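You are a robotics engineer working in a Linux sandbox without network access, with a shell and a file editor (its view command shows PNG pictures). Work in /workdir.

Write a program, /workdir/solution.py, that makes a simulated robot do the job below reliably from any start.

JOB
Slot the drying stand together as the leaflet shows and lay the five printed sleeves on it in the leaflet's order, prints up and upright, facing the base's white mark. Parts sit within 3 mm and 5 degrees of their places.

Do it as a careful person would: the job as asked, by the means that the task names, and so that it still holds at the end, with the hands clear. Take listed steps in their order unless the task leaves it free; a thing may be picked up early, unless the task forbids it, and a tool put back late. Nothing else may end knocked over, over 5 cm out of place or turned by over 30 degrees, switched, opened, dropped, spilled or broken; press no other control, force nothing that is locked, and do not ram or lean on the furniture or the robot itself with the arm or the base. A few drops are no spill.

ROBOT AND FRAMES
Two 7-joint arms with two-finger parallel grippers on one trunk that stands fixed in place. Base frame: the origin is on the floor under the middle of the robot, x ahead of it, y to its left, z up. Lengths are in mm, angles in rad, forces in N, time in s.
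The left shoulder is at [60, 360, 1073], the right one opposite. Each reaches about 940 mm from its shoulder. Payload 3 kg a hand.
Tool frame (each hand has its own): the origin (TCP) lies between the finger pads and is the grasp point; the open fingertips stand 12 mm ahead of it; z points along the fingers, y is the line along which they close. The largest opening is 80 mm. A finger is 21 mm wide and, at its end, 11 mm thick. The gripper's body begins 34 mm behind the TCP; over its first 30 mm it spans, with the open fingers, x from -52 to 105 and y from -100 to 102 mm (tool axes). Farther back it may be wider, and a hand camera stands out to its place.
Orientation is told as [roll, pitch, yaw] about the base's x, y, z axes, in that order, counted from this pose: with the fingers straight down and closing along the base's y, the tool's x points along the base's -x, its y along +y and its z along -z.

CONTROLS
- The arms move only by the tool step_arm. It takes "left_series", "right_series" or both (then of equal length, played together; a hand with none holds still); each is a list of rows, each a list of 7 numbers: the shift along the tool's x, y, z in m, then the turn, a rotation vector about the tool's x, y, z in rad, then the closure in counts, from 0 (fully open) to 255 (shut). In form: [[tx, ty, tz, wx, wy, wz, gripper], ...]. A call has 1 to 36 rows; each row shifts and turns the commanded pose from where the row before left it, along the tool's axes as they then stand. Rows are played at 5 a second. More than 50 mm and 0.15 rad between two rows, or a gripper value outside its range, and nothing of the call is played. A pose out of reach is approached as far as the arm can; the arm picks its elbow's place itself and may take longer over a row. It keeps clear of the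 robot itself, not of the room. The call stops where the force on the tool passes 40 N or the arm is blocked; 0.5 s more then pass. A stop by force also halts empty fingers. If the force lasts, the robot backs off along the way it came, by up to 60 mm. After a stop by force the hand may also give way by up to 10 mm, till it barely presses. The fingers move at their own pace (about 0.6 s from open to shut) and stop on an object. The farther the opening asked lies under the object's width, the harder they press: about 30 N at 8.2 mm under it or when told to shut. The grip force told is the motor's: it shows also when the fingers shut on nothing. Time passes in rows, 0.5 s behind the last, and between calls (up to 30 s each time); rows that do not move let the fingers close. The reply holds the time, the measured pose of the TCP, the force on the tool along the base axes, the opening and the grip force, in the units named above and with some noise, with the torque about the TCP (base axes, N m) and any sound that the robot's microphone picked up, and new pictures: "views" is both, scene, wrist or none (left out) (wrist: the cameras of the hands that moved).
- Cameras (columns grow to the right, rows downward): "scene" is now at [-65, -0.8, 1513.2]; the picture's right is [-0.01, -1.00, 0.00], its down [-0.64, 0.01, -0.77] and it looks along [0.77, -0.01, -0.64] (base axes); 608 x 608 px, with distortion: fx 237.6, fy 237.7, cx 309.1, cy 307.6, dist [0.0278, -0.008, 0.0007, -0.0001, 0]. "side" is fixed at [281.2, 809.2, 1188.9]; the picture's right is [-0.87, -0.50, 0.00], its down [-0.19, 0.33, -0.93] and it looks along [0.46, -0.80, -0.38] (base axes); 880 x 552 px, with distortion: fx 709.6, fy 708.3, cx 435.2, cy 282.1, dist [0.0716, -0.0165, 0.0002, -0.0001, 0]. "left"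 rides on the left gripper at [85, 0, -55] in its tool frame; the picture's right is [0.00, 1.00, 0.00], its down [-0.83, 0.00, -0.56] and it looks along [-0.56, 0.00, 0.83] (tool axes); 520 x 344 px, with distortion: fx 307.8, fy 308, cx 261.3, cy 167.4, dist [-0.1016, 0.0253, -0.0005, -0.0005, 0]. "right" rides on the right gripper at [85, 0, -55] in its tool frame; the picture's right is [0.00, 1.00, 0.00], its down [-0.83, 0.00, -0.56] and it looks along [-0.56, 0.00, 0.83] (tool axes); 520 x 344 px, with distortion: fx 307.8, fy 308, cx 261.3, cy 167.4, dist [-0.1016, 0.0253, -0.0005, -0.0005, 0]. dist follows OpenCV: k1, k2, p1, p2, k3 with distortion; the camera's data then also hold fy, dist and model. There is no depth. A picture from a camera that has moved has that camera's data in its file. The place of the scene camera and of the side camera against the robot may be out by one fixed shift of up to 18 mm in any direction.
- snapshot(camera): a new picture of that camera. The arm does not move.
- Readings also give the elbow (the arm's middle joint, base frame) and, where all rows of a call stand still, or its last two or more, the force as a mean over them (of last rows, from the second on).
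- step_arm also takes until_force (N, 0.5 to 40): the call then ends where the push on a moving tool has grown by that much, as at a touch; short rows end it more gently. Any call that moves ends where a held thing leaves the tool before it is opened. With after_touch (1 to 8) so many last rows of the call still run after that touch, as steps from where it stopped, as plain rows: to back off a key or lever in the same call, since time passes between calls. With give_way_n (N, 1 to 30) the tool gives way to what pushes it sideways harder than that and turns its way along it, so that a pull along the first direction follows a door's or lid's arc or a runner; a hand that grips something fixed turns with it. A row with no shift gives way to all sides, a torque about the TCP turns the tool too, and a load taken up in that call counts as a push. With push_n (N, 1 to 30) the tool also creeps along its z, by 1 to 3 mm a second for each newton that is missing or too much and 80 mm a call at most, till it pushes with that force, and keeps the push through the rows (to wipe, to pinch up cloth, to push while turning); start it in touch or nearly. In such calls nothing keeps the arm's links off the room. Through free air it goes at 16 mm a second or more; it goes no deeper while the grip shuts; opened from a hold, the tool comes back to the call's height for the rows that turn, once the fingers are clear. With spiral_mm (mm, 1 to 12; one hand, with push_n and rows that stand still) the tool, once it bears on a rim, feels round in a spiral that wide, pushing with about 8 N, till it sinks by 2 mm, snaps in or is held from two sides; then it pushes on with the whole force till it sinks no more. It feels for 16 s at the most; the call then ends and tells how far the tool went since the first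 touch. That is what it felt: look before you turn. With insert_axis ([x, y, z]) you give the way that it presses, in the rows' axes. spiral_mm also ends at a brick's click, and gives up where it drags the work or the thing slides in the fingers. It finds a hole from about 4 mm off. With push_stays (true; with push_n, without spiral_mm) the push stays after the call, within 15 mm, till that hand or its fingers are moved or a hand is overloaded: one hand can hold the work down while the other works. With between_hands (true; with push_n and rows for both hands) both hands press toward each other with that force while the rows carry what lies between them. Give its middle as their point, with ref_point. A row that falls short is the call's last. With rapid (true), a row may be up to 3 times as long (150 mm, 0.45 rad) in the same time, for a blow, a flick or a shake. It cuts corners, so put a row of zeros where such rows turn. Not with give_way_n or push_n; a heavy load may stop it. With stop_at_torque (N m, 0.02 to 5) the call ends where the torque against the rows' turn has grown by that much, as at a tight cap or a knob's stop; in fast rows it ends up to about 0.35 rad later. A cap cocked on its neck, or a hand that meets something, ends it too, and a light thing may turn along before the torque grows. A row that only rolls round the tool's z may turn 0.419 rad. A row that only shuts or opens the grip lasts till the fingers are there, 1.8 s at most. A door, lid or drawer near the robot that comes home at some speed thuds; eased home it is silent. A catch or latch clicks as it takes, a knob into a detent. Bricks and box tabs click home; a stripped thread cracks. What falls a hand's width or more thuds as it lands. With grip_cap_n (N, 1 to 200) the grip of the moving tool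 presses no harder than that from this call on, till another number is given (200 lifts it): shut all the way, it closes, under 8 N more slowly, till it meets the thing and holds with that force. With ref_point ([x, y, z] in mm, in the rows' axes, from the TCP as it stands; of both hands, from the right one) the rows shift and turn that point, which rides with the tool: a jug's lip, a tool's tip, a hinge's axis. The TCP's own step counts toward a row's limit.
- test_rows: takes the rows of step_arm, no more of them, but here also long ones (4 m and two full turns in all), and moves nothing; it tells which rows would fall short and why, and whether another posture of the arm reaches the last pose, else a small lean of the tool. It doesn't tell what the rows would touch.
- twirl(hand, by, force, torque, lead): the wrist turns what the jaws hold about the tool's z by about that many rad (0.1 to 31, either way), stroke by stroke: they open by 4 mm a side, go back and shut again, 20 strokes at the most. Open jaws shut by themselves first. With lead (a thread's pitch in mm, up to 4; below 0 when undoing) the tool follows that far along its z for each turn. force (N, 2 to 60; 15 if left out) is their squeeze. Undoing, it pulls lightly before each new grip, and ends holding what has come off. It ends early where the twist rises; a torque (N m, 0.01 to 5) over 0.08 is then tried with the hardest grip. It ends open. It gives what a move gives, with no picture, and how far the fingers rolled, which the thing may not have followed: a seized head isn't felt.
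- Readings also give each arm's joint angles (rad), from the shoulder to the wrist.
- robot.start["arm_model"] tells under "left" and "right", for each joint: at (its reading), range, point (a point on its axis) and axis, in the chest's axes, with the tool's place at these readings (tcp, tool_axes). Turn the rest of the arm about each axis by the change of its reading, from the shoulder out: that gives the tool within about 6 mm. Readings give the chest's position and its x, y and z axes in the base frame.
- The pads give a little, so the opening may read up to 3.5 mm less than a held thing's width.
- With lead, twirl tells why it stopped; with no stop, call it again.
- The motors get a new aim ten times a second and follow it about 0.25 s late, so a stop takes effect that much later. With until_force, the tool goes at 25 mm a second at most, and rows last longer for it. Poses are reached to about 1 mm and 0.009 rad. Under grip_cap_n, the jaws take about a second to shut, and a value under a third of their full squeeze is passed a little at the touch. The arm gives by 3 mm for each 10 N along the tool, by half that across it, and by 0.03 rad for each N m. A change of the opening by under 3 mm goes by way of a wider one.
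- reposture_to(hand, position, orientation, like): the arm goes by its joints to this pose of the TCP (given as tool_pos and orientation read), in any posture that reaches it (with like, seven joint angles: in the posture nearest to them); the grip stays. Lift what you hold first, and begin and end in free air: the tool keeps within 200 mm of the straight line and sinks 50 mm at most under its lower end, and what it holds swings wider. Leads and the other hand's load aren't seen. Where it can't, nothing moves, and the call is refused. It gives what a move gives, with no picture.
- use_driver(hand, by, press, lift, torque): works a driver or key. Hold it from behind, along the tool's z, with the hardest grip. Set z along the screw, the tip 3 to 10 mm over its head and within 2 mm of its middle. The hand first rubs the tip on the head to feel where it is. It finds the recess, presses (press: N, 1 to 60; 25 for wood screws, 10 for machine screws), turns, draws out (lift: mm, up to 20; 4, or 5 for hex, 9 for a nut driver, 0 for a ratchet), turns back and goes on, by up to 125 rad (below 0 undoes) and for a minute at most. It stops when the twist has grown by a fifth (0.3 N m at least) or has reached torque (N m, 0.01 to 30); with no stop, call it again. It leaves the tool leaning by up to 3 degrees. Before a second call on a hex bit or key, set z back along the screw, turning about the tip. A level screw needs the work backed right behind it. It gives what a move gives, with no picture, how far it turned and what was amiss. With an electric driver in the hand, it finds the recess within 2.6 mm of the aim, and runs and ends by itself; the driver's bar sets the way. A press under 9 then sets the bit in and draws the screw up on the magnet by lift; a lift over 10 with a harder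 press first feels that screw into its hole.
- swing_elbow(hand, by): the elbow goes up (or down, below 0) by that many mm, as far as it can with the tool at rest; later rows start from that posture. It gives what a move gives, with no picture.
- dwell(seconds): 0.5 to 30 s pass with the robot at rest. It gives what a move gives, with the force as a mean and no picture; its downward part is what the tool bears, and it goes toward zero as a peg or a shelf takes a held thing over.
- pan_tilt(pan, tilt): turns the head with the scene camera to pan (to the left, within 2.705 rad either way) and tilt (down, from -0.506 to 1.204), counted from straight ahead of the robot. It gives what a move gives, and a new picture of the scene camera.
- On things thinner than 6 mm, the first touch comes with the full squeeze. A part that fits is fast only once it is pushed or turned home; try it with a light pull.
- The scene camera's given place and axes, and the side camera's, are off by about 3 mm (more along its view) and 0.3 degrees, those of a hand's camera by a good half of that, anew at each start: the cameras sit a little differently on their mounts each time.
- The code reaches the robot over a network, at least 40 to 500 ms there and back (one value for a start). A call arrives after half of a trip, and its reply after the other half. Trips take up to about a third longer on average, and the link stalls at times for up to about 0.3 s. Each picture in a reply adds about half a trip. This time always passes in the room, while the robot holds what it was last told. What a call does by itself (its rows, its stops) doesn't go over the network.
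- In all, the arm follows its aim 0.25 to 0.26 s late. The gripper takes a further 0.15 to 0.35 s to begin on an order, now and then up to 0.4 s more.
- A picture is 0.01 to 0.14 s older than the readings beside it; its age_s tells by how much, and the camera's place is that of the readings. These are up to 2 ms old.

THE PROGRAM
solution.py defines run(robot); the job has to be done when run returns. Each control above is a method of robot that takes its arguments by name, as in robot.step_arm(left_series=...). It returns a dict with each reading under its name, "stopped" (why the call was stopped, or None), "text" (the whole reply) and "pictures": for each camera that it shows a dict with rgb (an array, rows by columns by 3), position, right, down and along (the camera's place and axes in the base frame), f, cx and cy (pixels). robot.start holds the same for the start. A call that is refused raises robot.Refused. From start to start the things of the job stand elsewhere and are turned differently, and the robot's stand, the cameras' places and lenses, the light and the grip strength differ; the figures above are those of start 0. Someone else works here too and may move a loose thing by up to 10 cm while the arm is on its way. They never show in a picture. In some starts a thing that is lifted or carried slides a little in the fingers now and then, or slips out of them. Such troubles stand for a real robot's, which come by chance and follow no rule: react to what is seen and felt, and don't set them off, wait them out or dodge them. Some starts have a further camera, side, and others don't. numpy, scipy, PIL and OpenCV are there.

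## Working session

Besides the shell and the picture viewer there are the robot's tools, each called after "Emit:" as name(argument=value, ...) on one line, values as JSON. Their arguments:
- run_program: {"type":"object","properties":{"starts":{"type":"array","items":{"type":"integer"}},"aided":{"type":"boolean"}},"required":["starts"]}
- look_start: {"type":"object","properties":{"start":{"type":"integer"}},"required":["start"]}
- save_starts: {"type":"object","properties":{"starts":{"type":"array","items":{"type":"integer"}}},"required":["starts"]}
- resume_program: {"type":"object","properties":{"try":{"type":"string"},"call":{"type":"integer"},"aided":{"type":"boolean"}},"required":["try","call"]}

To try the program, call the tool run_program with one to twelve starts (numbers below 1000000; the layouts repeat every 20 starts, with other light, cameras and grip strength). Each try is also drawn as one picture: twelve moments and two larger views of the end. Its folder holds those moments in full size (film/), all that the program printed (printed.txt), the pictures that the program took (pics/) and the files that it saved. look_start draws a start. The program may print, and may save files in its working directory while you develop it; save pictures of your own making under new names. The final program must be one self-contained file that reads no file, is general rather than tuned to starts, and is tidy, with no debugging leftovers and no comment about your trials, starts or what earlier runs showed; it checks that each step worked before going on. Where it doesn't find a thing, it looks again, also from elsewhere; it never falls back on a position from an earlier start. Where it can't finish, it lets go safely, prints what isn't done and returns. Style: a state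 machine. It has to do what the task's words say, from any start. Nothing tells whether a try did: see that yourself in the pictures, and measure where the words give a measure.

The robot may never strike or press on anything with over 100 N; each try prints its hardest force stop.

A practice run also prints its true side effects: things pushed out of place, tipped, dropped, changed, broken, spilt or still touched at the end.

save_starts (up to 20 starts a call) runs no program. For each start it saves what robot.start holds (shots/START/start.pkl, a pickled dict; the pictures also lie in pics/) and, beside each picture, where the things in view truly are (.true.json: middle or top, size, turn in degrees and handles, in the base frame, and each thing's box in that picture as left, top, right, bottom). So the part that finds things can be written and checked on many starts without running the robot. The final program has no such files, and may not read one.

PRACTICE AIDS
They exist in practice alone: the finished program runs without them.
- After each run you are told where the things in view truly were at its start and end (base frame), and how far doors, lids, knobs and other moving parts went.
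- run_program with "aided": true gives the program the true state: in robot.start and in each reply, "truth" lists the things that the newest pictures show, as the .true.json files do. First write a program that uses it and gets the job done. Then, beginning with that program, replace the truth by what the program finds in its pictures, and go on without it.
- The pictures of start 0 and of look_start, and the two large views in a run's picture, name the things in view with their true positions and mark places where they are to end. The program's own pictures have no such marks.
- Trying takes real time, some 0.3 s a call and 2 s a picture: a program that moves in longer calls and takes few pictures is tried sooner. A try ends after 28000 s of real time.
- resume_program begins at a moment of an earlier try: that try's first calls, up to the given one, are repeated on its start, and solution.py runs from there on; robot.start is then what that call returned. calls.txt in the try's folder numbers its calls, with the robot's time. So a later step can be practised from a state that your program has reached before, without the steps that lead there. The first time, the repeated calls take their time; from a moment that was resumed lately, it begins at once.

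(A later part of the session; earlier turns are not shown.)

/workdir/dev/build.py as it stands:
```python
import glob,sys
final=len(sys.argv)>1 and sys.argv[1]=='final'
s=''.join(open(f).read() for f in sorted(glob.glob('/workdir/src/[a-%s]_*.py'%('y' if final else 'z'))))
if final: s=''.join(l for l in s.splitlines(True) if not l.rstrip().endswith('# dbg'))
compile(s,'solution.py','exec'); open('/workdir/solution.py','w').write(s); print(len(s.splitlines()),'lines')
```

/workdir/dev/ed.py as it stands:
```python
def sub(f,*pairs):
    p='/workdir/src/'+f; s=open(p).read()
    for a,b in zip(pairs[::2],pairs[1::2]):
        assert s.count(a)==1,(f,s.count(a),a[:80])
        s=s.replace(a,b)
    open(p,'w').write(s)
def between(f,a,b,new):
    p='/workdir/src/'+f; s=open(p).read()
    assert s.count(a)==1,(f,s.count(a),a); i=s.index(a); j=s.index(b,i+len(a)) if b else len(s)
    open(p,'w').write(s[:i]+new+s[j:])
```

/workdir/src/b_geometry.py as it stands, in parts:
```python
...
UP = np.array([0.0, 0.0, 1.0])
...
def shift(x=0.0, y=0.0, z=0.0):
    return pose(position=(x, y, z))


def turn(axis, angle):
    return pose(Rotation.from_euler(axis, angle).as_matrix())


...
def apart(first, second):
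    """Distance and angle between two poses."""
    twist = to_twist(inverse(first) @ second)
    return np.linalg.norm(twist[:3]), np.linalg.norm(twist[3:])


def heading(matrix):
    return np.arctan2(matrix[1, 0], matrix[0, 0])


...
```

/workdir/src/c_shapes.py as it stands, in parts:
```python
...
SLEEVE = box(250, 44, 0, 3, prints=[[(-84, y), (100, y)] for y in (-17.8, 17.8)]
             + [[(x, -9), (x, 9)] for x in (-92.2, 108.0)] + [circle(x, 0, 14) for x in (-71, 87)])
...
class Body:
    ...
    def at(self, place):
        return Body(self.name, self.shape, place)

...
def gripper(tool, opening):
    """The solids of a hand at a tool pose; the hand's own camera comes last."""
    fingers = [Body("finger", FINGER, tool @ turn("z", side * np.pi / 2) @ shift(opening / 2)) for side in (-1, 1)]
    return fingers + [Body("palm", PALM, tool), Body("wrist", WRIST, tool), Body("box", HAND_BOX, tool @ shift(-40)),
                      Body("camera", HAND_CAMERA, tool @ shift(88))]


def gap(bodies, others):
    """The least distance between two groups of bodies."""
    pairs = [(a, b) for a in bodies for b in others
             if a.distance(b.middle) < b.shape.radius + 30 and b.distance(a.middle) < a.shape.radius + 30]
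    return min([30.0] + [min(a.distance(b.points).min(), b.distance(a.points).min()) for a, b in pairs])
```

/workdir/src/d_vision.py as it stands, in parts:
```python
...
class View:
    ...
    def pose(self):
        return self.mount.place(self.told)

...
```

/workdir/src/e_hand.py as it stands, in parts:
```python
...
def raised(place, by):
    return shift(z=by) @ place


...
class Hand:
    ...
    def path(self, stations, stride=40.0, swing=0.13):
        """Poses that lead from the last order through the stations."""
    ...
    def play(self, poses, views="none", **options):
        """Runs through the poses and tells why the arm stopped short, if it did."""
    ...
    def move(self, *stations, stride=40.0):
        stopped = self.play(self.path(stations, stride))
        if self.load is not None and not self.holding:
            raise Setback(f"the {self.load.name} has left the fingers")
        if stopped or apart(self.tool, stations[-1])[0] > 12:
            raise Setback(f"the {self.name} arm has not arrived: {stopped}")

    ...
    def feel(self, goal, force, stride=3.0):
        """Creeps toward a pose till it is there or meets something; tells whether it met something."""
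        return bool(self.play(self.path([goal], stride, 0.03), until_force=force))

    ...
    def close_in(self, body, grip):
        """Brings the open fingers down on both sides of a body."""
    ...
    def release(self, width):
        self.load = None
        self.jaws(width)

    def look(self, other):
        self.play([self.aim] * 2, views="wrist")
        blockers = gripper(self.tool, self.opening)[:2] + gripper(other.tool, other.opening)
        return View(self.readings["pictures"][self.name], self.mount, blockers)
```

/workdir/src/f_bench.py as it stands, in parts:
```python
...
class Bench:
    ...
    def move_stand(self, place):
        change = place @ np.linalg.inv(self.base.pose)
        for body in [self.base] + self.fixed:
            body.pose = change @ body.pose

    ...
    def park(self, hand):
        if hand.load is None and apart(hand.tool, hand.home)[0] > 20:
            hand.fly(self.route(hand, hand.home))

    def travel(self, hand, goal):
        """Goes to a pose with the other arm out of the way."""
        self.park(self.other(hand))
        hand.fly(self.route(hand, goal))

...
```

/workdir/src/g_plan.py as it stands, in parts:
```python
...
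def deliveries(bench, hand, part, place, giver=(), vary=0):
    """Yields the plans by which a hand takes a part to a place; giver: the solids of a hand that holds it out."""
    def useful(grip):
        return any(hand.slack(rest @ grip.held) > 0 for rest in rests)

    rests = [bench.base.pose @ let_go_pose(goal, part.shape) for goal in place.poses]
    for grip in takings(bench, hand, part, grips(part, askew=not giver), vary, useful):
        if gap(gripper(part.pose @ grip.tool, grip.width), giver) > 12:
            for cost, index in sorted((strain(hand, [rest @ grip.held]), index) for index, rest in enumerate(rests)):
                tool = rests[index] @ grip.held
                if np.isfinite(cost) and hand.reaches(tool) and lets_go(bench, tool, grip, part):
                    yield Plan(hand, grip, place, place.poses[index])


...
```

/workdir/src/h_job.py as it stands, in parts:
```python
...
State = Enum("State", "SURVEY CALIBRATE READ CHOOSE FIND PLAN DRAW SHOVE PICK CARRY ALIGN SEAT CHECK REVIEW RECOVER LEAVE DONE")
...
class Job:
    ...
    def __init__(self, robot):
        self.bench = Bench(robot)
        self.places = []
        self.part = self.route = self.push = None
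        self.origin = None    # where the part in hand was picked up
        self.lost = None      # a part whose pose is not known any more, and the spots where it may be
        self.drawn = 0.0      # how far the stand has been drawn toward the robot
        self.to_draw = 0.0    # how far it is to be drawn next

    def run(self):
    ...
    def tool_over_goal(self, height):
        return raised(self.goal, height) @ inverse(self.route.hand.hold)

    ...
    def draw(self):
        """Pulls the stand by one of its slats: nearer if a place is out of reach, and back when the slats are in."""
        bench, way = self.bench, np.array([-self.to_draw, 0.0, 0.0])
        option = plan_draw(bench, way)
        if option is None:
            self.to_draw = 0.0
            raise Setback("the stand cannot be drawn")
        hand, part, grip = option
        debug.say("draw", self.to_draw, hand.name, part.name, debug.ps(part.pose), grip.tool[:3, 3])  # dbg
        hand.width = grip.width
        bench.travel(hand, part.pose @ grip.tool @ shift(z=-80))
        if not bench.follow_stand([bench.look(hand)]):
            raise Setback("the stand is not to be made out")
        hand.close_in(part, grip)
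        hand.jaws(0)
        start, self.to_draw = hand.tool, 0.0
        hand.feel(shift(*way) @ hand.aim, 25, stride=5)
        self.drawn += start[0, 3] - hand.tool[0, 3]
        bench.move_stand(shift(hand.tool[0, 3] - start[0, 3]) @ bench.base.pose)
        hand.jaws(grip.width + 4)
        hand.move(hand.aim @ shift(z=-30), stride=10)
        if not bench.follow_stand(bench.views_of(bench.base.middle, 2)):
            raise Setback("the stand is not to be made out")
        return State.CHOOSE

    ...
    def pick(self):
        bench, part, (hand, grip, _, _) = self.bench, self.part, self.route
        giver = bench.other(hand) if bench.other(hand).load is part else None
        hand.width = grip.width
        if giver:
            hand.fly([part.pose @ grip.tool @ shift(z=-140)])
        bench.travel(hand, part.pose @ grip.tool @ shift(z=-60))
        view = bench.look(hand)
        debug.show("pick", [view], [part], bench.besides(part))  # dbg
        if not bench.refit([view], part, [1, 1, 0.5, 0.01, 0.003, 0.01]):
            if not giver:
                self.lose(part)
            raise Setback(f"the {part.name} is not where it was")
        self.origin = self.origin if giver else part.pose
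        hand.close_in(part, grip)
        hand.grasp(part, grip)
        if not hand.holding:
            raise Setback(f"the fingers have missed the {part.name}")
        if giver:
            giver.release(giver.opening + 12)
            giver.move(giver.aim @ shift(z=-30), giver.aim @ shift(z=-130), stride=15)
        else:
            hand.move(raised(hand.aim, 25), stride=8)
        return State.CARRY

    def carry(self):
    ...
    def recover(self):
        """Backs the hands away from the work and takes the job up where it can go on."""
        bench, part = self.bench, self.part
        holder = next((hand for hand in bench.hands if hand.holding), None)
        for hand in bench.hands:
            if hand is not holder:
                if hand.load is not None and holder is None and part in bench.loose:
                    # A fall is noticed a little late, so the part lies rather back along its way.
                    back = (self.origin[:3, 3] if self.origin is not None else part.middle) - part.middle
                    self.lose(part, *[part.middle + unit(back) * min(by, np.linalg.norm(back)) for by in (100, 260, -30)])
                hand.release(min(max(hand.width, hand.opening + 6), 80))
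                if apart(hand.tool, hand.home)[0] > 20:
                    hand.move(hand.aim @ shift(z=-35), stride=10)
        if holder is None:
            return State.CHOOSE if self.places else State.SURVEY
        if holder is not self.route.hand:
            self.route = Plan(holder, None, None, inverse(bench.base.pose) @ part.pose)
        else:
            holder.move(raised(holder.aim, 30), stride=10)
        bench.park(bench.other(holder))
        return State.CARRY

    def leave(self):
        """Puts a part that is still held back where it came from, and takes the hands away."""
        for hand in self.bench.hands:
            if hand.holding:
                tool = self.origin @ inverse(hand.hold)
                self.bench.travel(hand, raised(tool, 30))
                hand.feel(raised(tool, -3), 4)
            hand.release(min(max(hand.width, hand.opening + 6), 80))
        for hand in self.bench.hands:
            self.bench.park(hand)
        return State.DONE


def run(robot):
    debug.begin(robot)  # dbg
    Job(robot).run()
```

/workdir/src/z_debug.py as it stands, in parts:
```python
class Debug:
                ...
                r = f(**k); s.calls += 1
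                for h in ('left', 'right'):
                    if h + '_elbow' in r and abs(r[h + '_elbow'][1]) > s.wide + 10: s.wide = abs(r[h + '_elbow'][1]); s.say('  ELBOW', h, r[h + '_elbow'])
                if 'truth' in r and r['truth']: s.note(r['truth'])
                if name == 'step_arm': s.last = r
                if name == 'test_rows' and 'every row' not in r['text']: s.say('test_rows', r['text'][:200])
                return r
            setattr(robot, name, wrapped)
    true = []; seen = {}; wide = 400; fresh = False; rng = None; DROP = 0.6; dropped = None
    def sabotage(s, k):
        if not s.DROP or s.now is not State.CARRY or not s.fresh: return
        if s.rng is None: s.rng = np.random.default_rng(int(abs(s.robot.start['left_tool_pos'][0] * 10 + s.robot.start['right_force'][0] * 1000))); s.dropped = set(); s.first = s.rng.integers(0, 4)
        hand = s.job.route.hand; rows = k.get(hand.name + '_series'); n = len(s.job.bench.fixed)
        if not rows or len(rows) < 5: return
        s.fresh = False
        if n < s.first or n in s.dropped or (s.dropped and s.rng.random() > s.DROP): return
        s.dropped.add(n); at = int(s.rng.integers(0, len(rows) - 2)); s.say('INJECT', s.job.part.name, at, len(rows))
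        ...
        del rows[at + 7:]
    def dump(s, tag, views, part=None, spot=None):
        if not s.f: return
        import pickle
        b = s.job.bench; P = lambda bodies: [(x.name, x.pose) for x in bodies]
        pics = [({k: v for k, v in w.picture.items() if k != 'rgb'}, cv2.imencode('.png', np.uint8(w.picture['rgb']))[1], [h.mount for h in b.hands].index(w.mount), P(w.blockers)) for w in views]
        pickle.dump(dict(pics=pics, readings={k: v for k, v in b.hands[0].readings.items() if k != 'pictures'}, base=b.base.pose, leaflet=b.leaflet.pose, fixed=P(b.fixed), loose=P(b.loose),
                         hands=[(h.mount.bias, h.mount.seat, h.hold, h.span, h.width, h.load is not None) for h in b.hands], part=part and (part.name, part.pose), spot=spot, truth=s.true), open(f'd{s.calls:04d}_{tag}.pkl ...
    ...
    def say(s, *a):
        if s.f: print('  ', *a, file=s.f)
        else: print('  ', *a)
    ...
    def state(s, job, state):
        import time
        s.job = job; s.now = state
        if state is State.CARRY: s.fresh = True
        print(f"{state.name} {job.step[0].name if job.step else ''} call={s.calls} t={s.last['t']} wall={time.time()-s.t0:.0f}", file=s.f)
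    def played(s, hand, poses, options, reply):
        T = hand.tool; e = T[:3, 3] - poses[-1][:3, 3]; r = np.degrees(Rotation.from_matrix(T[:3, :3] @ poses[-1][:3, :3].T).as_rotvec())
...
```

```bash
cd /workdir && python3 - <<'E'
import sys; sys.path.insert(0,'dev')
from ed import *
sub('g_plan.py','''        if gap(gripper(part.pose @ grip.tool, grip.width), giver) > 12:
''','''        solids = gripper(part.pose @ grip.tool, grip.width)
        if gap(solids, giver) > 12 and gap(solids[2:3], giver[2:3]) > 28:
''')
sub('h_job.py','''        self.origin = None    # where the part in hand was picked up
''','''        self.origin = None    # the tool pose at which the part in hand can be put back
''','''        self.origin = self.origin if giver else part.pose
        hand.close_in(part, grip)
''','''        hand.close_in(part, grip)
''','''        if giver:
            giver.release(giver.opening + 12)
''','''        if giver:
            self.origin = pose(self.tool_over_goal(0)[:3, :3], self.origin[:3, 3] + 40 * UP)
            giver.release(giver.opening + 12)
''','''        else:
            hand.move(raised(hand.aim, 25), stride=8)
''','''        else:
            self.origin = hand.aim
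            hand.move(raised(hand.aim, 25), stride=8)
''')
between('h_job.py','    def leave(self):','def run(robot)','''    def leave(self):
        """Puts a part that is still held back where it came from, or down where it is, and takes the hands away."""
        bench = self.bench
        for hand in bench.hands:
            if hand.holding:
                with contextlib.suppress(Setback):
                    bench.travel(hand, raised(self.origin, 30))
                hand.feel(raised(hand.aim, bench.table - hand.aim[2, 3]), 4, stride=5)
            hand.let_go()
        for hand in bench.hands:
            with contextlib.suppress(Setback):
                bench.park(hand)
        return State.DONE


''')
sub('h_job.py','''                hand.release(min(max(hand.width, hand.opening + 6), 80))
                if apart(hand.tool, hand.home)[0] > 20:
                    hand.move(hand.aim @ shift(z=-35), stride=10)
''','''                hand.let_go()
''')
sub('e_hand.py','''    def look(self, other):''','''    def let_go(self):
        """Opens the fingers a little and draws them back from whatever they are at."""
        self.release(min(max(self.width, self.opening + 6), 80))
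        if apart(self.tool, self.home)[0] > 20:
            self.play(self.path([self.aim @ shift(z=-35)], 10))

    def look(self, other):''')
E
cat src/d_vision.py
```

```text
# ---------------------------------------------------------------------------- pictures and model fitting

def sample(image, pixels):
    flat = pixels.reshape(-1, 2).astype(np.float32)
    padded = np.vstack([flat, np.zeros((-len(flat) % 1024, 2), np.float32)]).reshape(-1, 1024, 2)
    values = cv2.remap(image, padded, None, cv2.INTER_LINEAR, borderMode=cv2.BORDER_REPLICATE)
    return values.reshape(padded.shape[0] * 1024, -1)[:len(flat)].reshape(*pixels.shape[:-1], -1)


class Mount:
    """A camera's two fixed errors: a bias of its told place in the base frame, and its seat on the mount."""

    PLAY = np.array([3.0, 3.0, 3.0, 0.006, 0.006, 0.006])

    def __init__(self):
        self.bias, self.seat = np.eye(4), np.eye(4)

    def place(self, told):
        return pose(self.bias[:3, :3].T @ told[:3, :3], told[:3, 3] - self.bias[:3, 3]) @ self.seat


class View:
    """A picture with its lens, its place and the robot's solids that stand in the way."""

    def __init__(self, picture, mount, blockers=(), shrink=1):
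        self.picture, self.mount, self.blockers = picture, mount, list(blockers)
        axes = np.column_stack([picture["right"], picture["down"], picture["along"]])
        self.told = pose(Rotation.from_matrix(axes).as_matrix(), picture["position"])
        self.focal = np.array([picture["f"], picture.get("fy", picture["f"])]) / shrink
        self.centre = (np.array([picture["cx"], picture["cy"]]) + 0.5) / shrink - 0.5
        self.lens = np.array(picture.get("dist", np.zeros(5)), float)
        self.rgb = cv2.resize(np.float32(picture["rgb"]), None, fx=1 / shrink, fy=1 / shrink, interpolation=cv2.INTER_AREA)
        self.size = np.array(self.rgb.shape[1::-1])
        self.blurred = functools.lru_cache(4)(functools.partial(cv2.GaussianBlur, self.rgb, (0, 0)))
        self.slopes = [cv2.Sobel(self.blurred(0.6), cv2.CV_32F, 1 - k, k, scale=1 / 8) for k in (0, 1)]
        self.faint = 0.8 + 2.0 * np.percentile(np.linalg.norm(self.slopes[0], axis=2), 30)

    @property
    def pose(self):
        return self.mount.place(self.told)

    def close_up(self):
        """The view with coarser pixels, which suit a thing right under the camera."""
        return View(self.picture, self.mount, self.blockers, shrink=3)

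    def pixels(self, seen):
        """Pixels of points given in the camera's frame."""
        depth = np.maximum(seen[..., 2], 1.0)
        x, y = np.clip(seen[..., 0] / depth, -1.8, 1.8), np.clip(seen[..., 1] / depth, -1.8, 1.8)
        k1, k2, p1, p2, k3 = self.lens
        r2 = x * x + y * y
        radial = 1 + r2 * (k1 + r2 * (k2 + r2 * k3))
        bent = [x * radial + 2 * p1 * x * y + p2 * (r2 + 2 * x * x), y * radial + p1 * (r2 + 2 * y * y) + 2 * p2 * x * y]
        return np.stack(bent, axis=-1) * self.focal + self.centre

    def project(self, points):
        return self.pixels(apply(inverse(self.pose), points))

    def shows(self, pixels, border=4):
        return np.all((pixels > border) & (pixels < self.size - 1 - border), axis=-1)

    def rays(self, pixels):
        matrix = np.array([[self.focal[0], 0, self.centre[0]], [0, self.focal[1], self.centre[1]], [0, 0, 1]])
        flat = cv2.undistortPoints(np.reshape(pixels, (-1, 1, 2)).astype(float), matrix, self.lens).reshape(-1, 2)
        return unit(np.c_[flat, np.ones(len(flat))] @ self.pose[:3, :3].T)

    def on_level(self, pixels, height):
        rays, eye = self.rays(pixels), self.pose[:3, 3]
        return eye + rays * ((height - eye[2]) / np.minimum(rays[:, 2], -1e-3))[:, None]

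    def clear(self, points, others=()):
        """Which points lie in the picture with nothing known in front of them."""
        free = self.shows(self.project(points))
        for bodies, margin in ((others, 1.2), (self.blockers, 4.0)):
            for body in bodies:
                free[free] = ~body.hides(self.pose[:3, 3], points[free], margin)
        return free

    def contrast(self, pixels, normals):
        """Strength of the picture's edges that run square to the normals."""
        along_x, along_y = (sample(slope, pixels) for slope in self.slopes)
        square = along_x * normals[..., :1] + along_y * normals[..., 1:]
        slanted = along_y * normals[..., :1] - along_x * normals[..., 1:]
        return np.maximum(np.linalg.norm(square, axis=-1) - 0.5 * np.linalg.norm(slanted, axis=-1), 0)


def visible_edges(view, body, others):
    """The indices of the body's edge points that the view shows, and how far to trust each."""
    shape = body.shape
    eye = apply(inverse(body.pose), view.pose[:3, 3])
    facing = np.einsum("nkj,nj->nk", shape.normals, eye - shape.points) > 0
    index = np.flatnonzero(facing.any(axis=1))
    index = index[view.clear(apply(body.pose, shape.points[index]), [b for b in others if b is not body])]
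    index = index[~shape.hides(eye, shape.points[index] + 0.6 * shape.normals[index].sum(axis=1), 0.0)]
    pixels, normals = edge_pixels(view, body, index)
    far_sides = view.project(apply(body.pose, shape.points[index, None] + shape.spans[index]))
    breadth = np.abs(np.einsum("nkj,nj->nk", far_sides - pixels[:, None], normals))
    breadth = np.where(facing[index], breadth, 99.0).min(axis=1)
    return index, np.clip((breadth - 1.5) / 3.0, 0.15, 1.0)


def edge_pixels(view, body, index):
    points = body.shape.points[index]
    pixels = view.project(apply(body.pose, points))
    along = unit(view.project(apply(body.pose, points + 0.2 * body.shape.tangents[index])) - pixels)
    return pixels, np.stack([-along[:, 1], along[:, 0]], axis=1)


def nearest_edges(view, pixels, normals, reach):
    """For each pixel: how far along its normal the best edge of the picture lies, and its strength."""
    steps = np.arange(-reach - 0.5, reach + 0.51, 0.5)
    line = pixels[:, None] + steps[:, None] * normals[:, None]
    along = np.stack([-normals[:, 1], normals[:, 0]], axis=1)[:, None]
    strength = np.mean([view.contrast(line + k * along, normals[:, None]) for k in (-1, 0, 1)], axis=0)
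    before, here, after = strength[:, :-2], strength[:, 1:-1], strength[:, 2:]
    merit = np.sqrt(here) * ((here >= before) & (here > after)) * np.exp(-(steps[1:-1] / reach) ** 2)
    best = np.arange(len(pixels)), merit.argmax(axis=1)
    bend = np.minimum(before[best] - 2 * here[best] + after[best], -1e-6)
    offset = steps[1:-1][best[1]] + np.clip(0.25 * (before[best] - after[best]) / bend, -0.5, 0.5)
    return offset, np.where(merit[best] > 0, here[best], 0.0)


def fit(views, freedoms, others=(), mounts=(), reaches=(4, 3, 2, 2)):
    """Moves bodies, and the seats of the given mounts, till the models' edges meet the pictures'.

    freedoms gives, for each body, how far it may be off along and about its own axes.
    """
    bodies = list(freedoms)
    scene = bodies + [body for body in others if body not in bodies]
    anchors = [body.pose.copy() for body in bodies] + [np.eye(4)] * len(mounts)
    spread = np.concatenate([*freedoms.values(), *[Mount.PLAY] * len(mounts)])
    stiffness = 1 / np.maximum(spread, 1e-5) ** 2
    for reach in reaches:
        matches = []
        for view, (slot, body) in itertools.product(views, enumerate(bodies)):
            index, trust = visible_edges(view, body, scene)
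            if len(index):
                pixels, normals = edge_pixels(view, body, index)
                offset, strength = nearest_edges(view, pixels, normals, reach)
                trust = trust * np.clip((strength - view.faint) / (3 * view.faint), 0, 1)
                matches.append((view, slot, body.shape.points[index], pixels + offset[:, None] * normals, normals, trust))
        for _ in range(3):
            places = [body.pose for body in bodies] + [mount.seat for mount in mounts]
            drift = np.concatenate([to_twist(inverse(a) @ b) for a, b in zip(anchors, places)])
            matrix, pull = np.diag(stiffness), -stiffness * drift
            for view, slot, points, found, normals, trust in matches:
                relative = inverse(view.pose) @ bodies[slot].pose
                seen = apply(relative, points)
                pixels = view.pixels(seen)
                miss = np.sum((found - pixels) * normals, axis=1)
                rate = np.stack([np.sum((view.pixels(seen + 0.01 * axis) - pixels) * normals, axis=1) / 0.01
                                 for axis in np.eye(3)], axis=1)
                local = rate @ relative[:3, :3]
                rows = np.zeros((len(points), len(spread)))
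                rows[:, 6 * slot:6 * slot + 6] = np.c_[local, np.cross(points, local)]
                if view.mount in mounts:
                    column = 6 * (len(bodies) + mounts.index(view.mount))
                    rows[:, column:column + 6] = -np.c_[rate, np.cross(seen, rate)]
                weight = trust / (1 + (miss / (0.25 * reach)) ** 2) ** 2
                matrix += rows.T @ (rows * weight[:, None])
                pull += rows.T @ (weight * miss)
            steps = np.linalg.solve(matrix, pull).reshape(-1, 6)
            for body, step in zip(bodies, steps):
                body.pose = body.pose @ from_twist(step)
            for mount, step in zip(mounts, steps[len(bodies):]):
                mount.seat = mount.seat @ from_twist(step)


def agreement(views, body, others=()):
    """The share of the body's visible edges that the pictures bear out, and how many points that rests on.

    The few edges across a part count as much as the many along it, for they alone fix its place lengthwise.
    """
    met, total = np.zeros(2), np.zeros(2)
    for view in views:
        index, trust = visible_edges(view, body, others)
        if len(index):
            offset, strength = nearest_edges(view, *edge_pixels(view, body, index), 2)
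            across = (np.abs(body.shape.tangents[index, 0]) < 0.7).astype(int)
            met += np.bincount(across, trust * (np.abs(offset) < 0.9) * (strength > view.faint), 2)
            total += np.bincount(across, trust, 2)
    return np.mean((met + 6 * met.sum() / max(total.sum(), 1.0)) / (total + 6)), total.sum()


def direction_field(view, frame, grid, level, cell):
    """The picture's edges as they would lie on a level of the frame: doubled angles of up to unit length."""
    points = apply(frame, np.dstack([grid, np.full(grid.shape[:2], level)]))
    pixels = view.project(points)
    middle = len(grid) // 2
    stride = np.linalg.norm(pixels[middle, middle] - pixels[middle - 1, middle - 1]) / np.sqrt(2)
    flat = sample(view.blurred(round(float(np.clip(0.5 * stride, 0.4, 4.0)), 1)), pixels)
    slope = cv2.Sobel(flat, cv2.CV_32F, 1, 0, scale=1 / 8) + 1j * cv2.Sobel(flat, cv2.CV_32F, 0, 1, scale=1 / 8)
    field = np.sum(slope * slope, axis=2)
    return field / (np.abs(field) + (2 * view.faint + 4) ** 2) * view.shows(pixels, 2)


def search(views, body, frame, reach, angles, cell, count=8):
    """The likeliest poses of a body that may have slid in the frame's x-y plane and turned about its z."""
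    shape, rest = body.shape, inverse(frame) @ body.pose
    eyes = [apply(inverse(body.pose), view.pose[:3, 3]) for view in views]
    facing = np.mean([np.einsum("nkj,nj->nk", shape.normals, eye - shape.points) > 0 for eye in eyes], axis=0) > 0.4
    outward = (shape.normals @ rest[2, :3]) * np.sign(apply(inverse(frame), views[0].pose[:3, 3])[2]) > 0.3
    tangents = shape.tangents @ rest[:3, :3].T
    used = (facing & outward).any(axis=1) & (np.abs(tangents[:, 2]) < 0.6)
    if not used.any():
        return []
    points, tangents = apply(rest, shape.points[used]), tangents[used]
    places, directions = points[:, 0] + 1j * points[:, 1], unit(tangents[:, :2]) @ [1j, -1]
    crossing = np.abs(shape.tangents[used, 0]) < 0.5
    weights = np.where(crossing, np.sqrt(np.clip(np.sum(~crossing) / max(np.sum(crossing), 1), 1, 9)), 1.0)
    levels = np.round(points[:, 2] / (3 * cell)).astype(int)

    size = cv2.getOptimalDFTSize(int(2 * (reach + np.abs(places).max()) / cell) + 2)
    steps = (np.arange(size) - size // 2) * cell
    grid = np.dstack(np.meshgrid(steps, steps))
    spectra = {level: fft2(sum(direction_field(view, frame, grid, points[levels == level, 2].mean(), cell)
                               for view in views).astype(np.complex64)) for level in set(levels)}
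    best, best_angle = np.full((size, size), -np.inf, np.float32), np.zeros((size, size))
    for angle in angles:
        turned, total = places * np.exp(1j * angle) / cell, 0
        rows, columns = np.round(turned.imag).astype(int), np.round(turned.real).astype(int)
        marks = weights * (directions * np.exp(1j * angle)) ** 2
        for level, spectrum in spectra.items():
            kernel, here = np.zeros((size, size), np.complex64), levels == level
            np.add.at(kernel, (rows[here], columns[here]), marks[here])
            total = total + spectrum * np.conj(fft2(kernel))
        score = ifft2(total).real
        best_angle[score > best] = angle
        best = np.maximum(best, score)
    best[np.linalg.norm(grid, axis=2) > reach] = -np.inf
    peaks = np.flatnonzero((best == cv2.dilate(best, np.ones((5, 5)))) & (best > 0))
    peaks = peaks[np.argsort(-best.flat[peaks])[:count]]
    return [(best.flat[i] / weights.sum() / len(views),
             frame @ shift(*grid.reshape(-1, 2)[i]) @ turn("z", best_angle.flat[i]) @ rest) for i in peaks]


class Strokes:
    """The straight edges in a picture that no known body accounts for."""

    def __init__(self, view, known):
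        self.view, self.eye = view, view.pose[:3, 3]
        explained = np.zeros(view.rgb.shape[:2], np.float32)
        for body in known:
            for pixel in view.project(body.points[visible_edges(view, body, known)[0]]):
                cv2.circle(explained, np.round(pixel).astype(int), 2, 1, -1)
        channels = [np.uint8(255 * (view.rgb[..., k] / 255) ** 0.6) for k in (0, 2)]
        found = [cv2.createLineSegmentDetector().detect(channel)[0] for channel in channels]
        ends = np.concatenate([lines for lines in found if lines is not None]).reshape(-1, 2, 2)
        ends = ends[sample(explained, np.linspace(ends[:, 0], ends[:, 1], 12)).mean(axis=(0, 2)) < 0.7]
        self.rays = view.rays(ends).reshape(-1, 2, 3)[np.linalg.norm(ends[:, 1] - ends[:, 0], axis=1) > 18]
        layers = np.ones((12, *explained.shape), np.uint8)
        for start, end in ends:
            direction = np.arctan2(*(end - start)[::-1]) * 12 / np.pi
            for layer in (np.floor(direction), np.ceil(direction)):
                cv2.line(layers[int(layer) % 12], np.round(start).astype(int), np.round(end).astype(int), 0)
        self.distances = np.array([cv2.distanceTransform(layer, cv2.DIST_L2, 3) for layer in layers])

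    def support(self, points, tangents, tolerance):
        """How well strokes that run the same way meet points of edges in space, from 0 to 1."""
        pixels = self.view.project(points)
        along = self.view.project(points + tangents) - pixels
        layers = np.round(np.arctan2(along[..., 1], along[..., 0]) * 12 / np.pi).astype(int) % 12
        cells = np.clip(np.round(pixels).astype(int), 0, self.view.size - 1)
        return np.exp(-(self.distances[layers, cells[..., 1], cells[..., 0]] / tolerance) ** 2) * self.view.shows(pixels)

    def on_line(self, ends):
        """Which strokes lie on a line in space."""
        return np.abs(self.rays @ unit(np.cross(*(ends - self.eye)))).max(axis=1) < 0.006


def straight_edges(sketches, wanted, count):
    """Edges in space that the strokes of several pictures agree on, as pairs of ends; wanted tells where they may be."""
    firsts, ends, sources = np.cumsum([0] + [len(sketch.rays) for sketch in sketches]), [], []
    for (i, one), (j, other) in itertools.permutations(enumerate(sketches), 2):
        planes = np.cross(other.rays[:, 0], other.rays[:, 1])
        depths = (planes @ (other.eye - one.eye))[:, None, None] / (np.einsum("pk,sek->pse", planes, one.rays) + 1e-12)
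        ends.append((one.eye + depths[..., None] * one.rays).reshape(-1, 2, 3))
        sources.append(np.indices(depths.shape[:2]).reshape(2, -1).T + firsts[[j, i]])
    ends, sources = np.concatenate(ends), np.concatenate(sources)
    kept = wanted(ends).all(axis=1)
    ends, sources = ends[kept], sources[kept]
    runs, points = ends[:, 1] - ends[:, 0], np.linspace(ends[:, 0], ends[:, 1], 12, axis=1)
    shares = np.sort([sketch.support(points, unit(runs)[:, None], 1.8).mean(axis=1) for sketch in sketches], axis=0)
    merits = shares[-3:].prod(axis=0) * (1 + shares[0]) * np.sqrt(np.minimum(np.linalg.norm(runs, axis=1), 120))
    edges = []
    while len(edges) < count and merits.max(initial=0) > 0:
        edges.append(ends[merits.argmax()])
        merits[np.concatenate([sketch.on_line(edges[-1]) for sketch in sketches])[sources].any(axis=1)] = 0
    return edges


def edge_frame(start, end):
    along = unit(end - start)
    across = unit(np.cross(UP + [1e-3, 0, 0], along))
    return pose(np.column_stack([along, across, np.cross(along, across)]), (start + end) / 2)


def poses_on_edge(shape, edge):
    """The poses that lay any long edge of a shape on an edge in space, rolled and slid in every way."""
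    seen, places = np.linalg.norm(edge[1] - edge[0]), []
    for index in np.unique(shape.edge):
        start, end = shape.points[shape.edge == index][[0, -1]]
        length = np.linalg.norm(end - start)
        if length > max(30, seen - 20):
            slides = (max(length - seen, 0) / 2 + 7) // 5
            places += [shift(5 * k) @ inverse(edge_frame(start, end)) for k in np.arange(-slides, slides + 1)]
    turns = [edge_frame(*ends) @ turn("x", roll) for ends in (edge, edge[::-1]) for roll in np.radians(range(0, 360, 8))]
    return (np.array(turns)[:, None] @ np.reshape(places, (-1, 4, 4))).reshape(-1, 4, 4)


def stroke_scores(sketches, shape, poses):
    """How well the strokes bear out a shape at each of many poses."""
    lengthwise = np.abs(shape.tangents[:, 0]) > 0.99
    index = np.concatenate([some[::max(len(some) // 36, 1)] for some in map(np.flatnonzero, (lengthwise, ~lengthwise))])
    turned = np.swapaxes(poses[:, :3, :3], 1, 2)
    points, tangents = shape.points[index] @ turned + poses[:, None, :3, 3], shape.tangents[index] @ turned
    levels = np.einsum("pkj,pj->pk", shape.normals[index], shape.points[index])
    met = total = 0
    for sketch in sketches:
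        eyes = np.einsum("nij,nj->ni", turned, sketch.eye - poses[:, :3, 3])
        facing = (np.einsum("pkj,nj->npk", shape.normals[index], eyes) > levels).any(axis=2)
        met, total = met + np.sum(facing * sketch.support(points, tangents, 3.0), axis=1), total + facing.sum(axis=1)
    return met / (total + 20)
```

```bash
cd /workdir && python3 - <<'E'
import sys; sys.path.insert(0,'dev')
from ed import *
sub('z_debug.py','DROP = 0.6;','DROP = 0.0; MOVE = 0.5; moved = None;','''        if state is State.CARRY: s.fresh = True
''','''        if state is State.CARRY: s.fresh = True
        if s.MOVE and state in (State.PICK, State.CARRY): s.mover(job, state)
''','''    def dump(s, tag''','''    def mover(s, job, state):
        if s.moved is None: s.mrng = np.random.default_rng(int(abs(s.robot.start['left_tool_pos'][0] * 10 + s.robot.start['right_force'][0] * 1000))); s.moved = set()
        b = job.bench; n = len(b.fixed); r = s.mrng
        if (n, state) in s.moved: return
        s.moved.add((n, state))
        if r.random() > s.MOVE * (1 if state is State.PICK else 0.3): return
        a = r.uniform(0, 7); d = r.uniform(15, 100); c = job.part.middle if state is State.PICK else b.base.middle
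        M = shift(d * np.cos(a), d * np.sin(a)) @ shift(*c) @ turn('z', r.uniform(-0.3, 0.3)) @ shift(*-c)
        if state is State.CARRY: kind = 'stand'; b.move_stand(M @ b.base.pose)
        else:
            kind = r.choice(['one', 'all'])
            for p in b.loose:
                if p is job.part or (kind == 'all' and (p.shape is SLEEVE) == (job.part.shape is SLEEVE)): p.pose = M @ p.pose
        s.say('MOVER', kind, job.part.name, round(d), round(np.degrees(a)), round(np.degrees(heading(M))))
    def dump(s, tag''')
E
python3 dev/build.py
```

```text
1947 lines
```

Emit:
run_program(starts=[45,46,47], aided=true)

```text
start 45: the program ran to its end; ended at 1087 s after 556 calls; force stops 0; side effects: none; picture: runs/020_start45/film.png
truly, at the start (base frame, mm): stand base middle [486.0, 113.0, 753.0], turned -90.0 degrees; cross bearer middle [462.0, 374.0, 772.0], turned 0.0 degrees; cross bearer middle [462.0, 338.0, 772.0], turned 0.0 degrees; cross bearer middle [462.0, 302.0, 772.0], turned 0.0 degrees; toothed rail middle [462.0, 446.0, 776.0], turned 0.0 degrees; side guard middle [462.0, 518.0, 776.0], turned 0.0 degrees; toothed rail middle [462.0, 410.0, 776.0], turned 0.0 degrees; side guard middle [462.0, 482.0, 776.0], turned 0.0 degrees; orange printed sleeve middle [537.0, -221.0, 759.0], turned -88.0 degrees; green printed sleeve middle [333.0, -228.0, 759.0], turned -88.0 degrees; purple printed sleeve middle [605.0, -218.0, 759.0], turned -88.0 degrees; red printed sleeve middle [469.0, -223.0, 759.0], turned -88.0 degrees; blue printed sleeve middle [401.0, -226.0, 759.0], turned -88.0 degrees; sleeve board middle [469.0, -223.0, 749.0], turned -88.0 degrees; slat board middle [462.0, 410.0, 749.0], turned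 -90.0 degrees; leaflet middle [788.0, 82.0, 873.0], turned -90.0 degrees
truly, at the end (base frame, mm): stand base middle [485.0, 113.0, 753.0], turned -90.0 degrees; cross bearer middle [485.0, 113.0, 779.0], turned -90.0 degrees; cross bearer middle [585.0, 113.0, 779.0], turned -90.0 degrees; cross bearer middle [385.0, 113.0, 779.0], turned -90.0 degrees; toothed rail middle [485.0, 183.0, 803.0], turned 0.0 degrees; side guard middle [485.0, 246.0, 803.0], turned 0.0 degrees; toothed rail middle [485.0, 43.0, 803.0], turned 0.0 degrees; side guard middle [485.0, -20.0, 803.0], turned 0.0 degrees; orange printed sleeve middle [388.0, 111.0, 821.0], turned -90.0 degrees; green printed sleeve middle [438.0, 113.0, 821.0], turned -90.0 degrees; purple printed sleeve middle [488.0, 113.0, 821.0], turned -90.0 degrees; red printed sleeve middle [538.0, 112.0, 821.0], turned -90.0 degrees; blue printed sleeve middle [588.0, 113.0, 821.0], turned -90.0 degrees; slat board middle [462.0, 410.0, 749.0], turned -90.0 degrees; sleeve board middle [469.0, -223.0, 749.0], turned -88.0 degrees
find: the right arm has not arrived: None
find: the right arm has not arrived: None
pick: the bearer is not where it was
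pick: the rail is not where it was
pick: the red is not where it was
pick: the purple is not where it was
pick: the green is not where it was
pick: the orange is not where it was
all done

start 46: the program ran to its end; ended at 1494 s after 712 calls; force stops 0; side effects: none; picture: runs/020_start46/film.png
truly, at the start (base frame, mm): stand base middle [687.0, -1.0, 753.0], turned -92.0 degrees; cross bearer middle [672.0, 277.0, 772.0], turned 3.0 degrees; cross bearer middle [674.0, 241.0, 772.0], turned 3.0 degrees; cross bearer middle [676.0, 205.0, 772.0], turned 3.0 degrees; toothed rail middle [667.0, 349.0, 776.0], turned 3.0 degrees; side guard middle [663.0, 421.0, 776.0], turned 3.0 degrees; toothed rail middle [670.0, 313.0, 776.0], turned 3.0 degrees; side guard middle [665.0, 385.0, 776.0], turned 3.0 degrees; orange printed sleeve middle [722.0, -339.0, 759.0], turned -92.0 degrees; green printed sleeve middle [518.0, -333.0, 759.0], turned -92.0 degrees; purple printed sleeve middle [790.0, -342.0, 759.0], turned -92.0 degrees; red printed sleeve middle [654.0, -337.0, 759.0], turned -92.0 degrees; blue printed sleeve middle [586.0, -335.0, 759.0], turned -92.0 degrees; sleeve board middle [654.0, -337.0, 749.0], turned -92.0 degrees; slat board middle [670.0, 313.0, 749.0], turned -87.0 degrees
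truly, at the end (base frame, mm): stand base middle [687.0, -1.0, 753.0], turned -92.0 degrees; cross bearer middle [687.0, -1.0, 779.0], turned 88.0 degrees; cross bearer middle [587.0, 3.0, 779.0], turned -92.0 degrees; cross bearer middle [787.0, -4.0, 779.0], turned -92.0 degrees; toothed rail middle [684.0, -71.0, 803.0], turned -2.0 degrees; side guard middle [682.0, -134.0, 803.0], turned 178.0 degrees; toothed rail middle [689.0, 69.0, 803.0], turned -2.0 degrees; side guard middle [691.0, 132.0, 803.0], turned -2.0 degrees; orange printed sleeve middle [590.0, 2.0, 821.0], turned -92.0 degrees; green printed sleeve middle [640.0, 0.0, 821.0], turned -92.0 degrees; purple printed sleeve middle [690.0, -2.0, 821.0], turned -92.0 degrees; red printed sleeve middle [740.0, -4.0, 821.0], turned -92.0 degrees; blue printed sleeve middle [790.0, -6.0, 821.0], turned -92.0 degrees
pick: the bearer is not where it was
pick: the bearer is not where it was
pick: the rail is not where it was
pick: the rail is not where it was
pick: the guard is not where it was
pick: the guard is not where it was
pick: the red is not where it was
pick: the fingers have met something beside the purple
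pick: the fingers have met something beside the purple
pick: the fingers have met something beside the purple
pick: the fingers have met something beside the purple
pick: the fingers have met something beside the purple
pick: the fingers have met something beside the purple
pick: the fingers have met something beside the purple
pick: the fingers have met something beside the purple
pick: the green is not where it was
pick: the orange is not where it was
all done

start 47: the program ran to its end; ended at 1198 s after 565 calls; force stops 0; side effects: none; picture: runs/020_start47/film.png
truly, at the start (base frame, mm): stand base middle [589.0, -63.0, 753.0], turned -91.0 degrees; cross bearer middle [578.0, 227.0, 772.0], turned 1.0 degrees; cross bearer middle [579.0, 191.0, 772.0], turned 1.0 degrees; cross bearer middle [579.0, 155.0, 772.0], turned 1.0 degrees; toothed rail middle [577.0, 299.0, 776.0], turned 1.0 degrees; side guard middle [576.0, 370.0, 776.0], turned 1.0 degrees; toothed rail middle [578.0, 263.0, 776.0], turned 1.0 degrees; side guard middle [577.0, 335.0, 776.0], turned 1.0 degrees; orange printed sleeve middle [632.0, -363.0, 759.0], turned -89.0 degrees; green printed sleeve middle [428.0, -365.0, 759.0], turned -89.0 degrees; purple printed sleeve middle [700.0, -362.0, 759.0], turned -89.0 degrees; red printed sleeve middle [564.0, -364.0, 759.0], turned -89.0 degrees; blue printed sleeve middle [496.0, -365.0, 759.0], turned -89.0 degrees; sleeve board middle [564.0, -364.0, 749.0], turned -89.0 degrees; slat board middle [578.0, 263.0, 749.0], turned -89.0 degrees; leaflet middle [911.0, -31.0, 873.0], turned -85.0 degrees
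truly, at the end (base frame, mm): stand base middle [589.0, -63.0, 753.0], turned -91.0 degrees; cross bearer middle [489.0, -61.0, 779.0], turned -91.0 degrees; cross bearer middle [589.0, -63.0, 779.0], turned -91.0 degrees; cross bearer middle [689.0, -64.0, 779.0], turned -91.0 degrees; toothed rail middle [590.0, 7.0, 803.0], turned -1.0 degrees; side guard middle [592.0, 70.0, 803.0], turned -1.0 degrees; toothed rail middle [588.0, -133.0, 803.0], turned -1.0 degrees; side guard middle [587.0, -195.0, 803.0], turned -1.0 degrees; orange printed sleeve middle [492.0, -63.0, 821.0], turned -91.0 degrees; green printed sleeve middle [542.0, -63.0, 821.0], turned -91.0 degrees; purple printed sleeve middle [592.0, -64.0, 821.0], turned -91.0 degrees; red printed sleeve middle [642.0, -65.0, 821.0], turned -91.0 degrees; blue printed sleeve middle [692.0, -65.0, 821.0], turned -91.0 degrees; sleeve board middle [564.0, -364.0, 749.0], turned -89.0 degrees; slat board middle [578.0, 262.0, 749.0], turned -89.0 degrees
pick: the bearer is not where it was
pick: the bearer is not where it was
pick: the rail is not where it was
pick: the blue is not where it was
pick: the red is not where it was
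pick: the purple is not where it was
pick: the green is not where it was
pick: the orange is not where it was
all done
```

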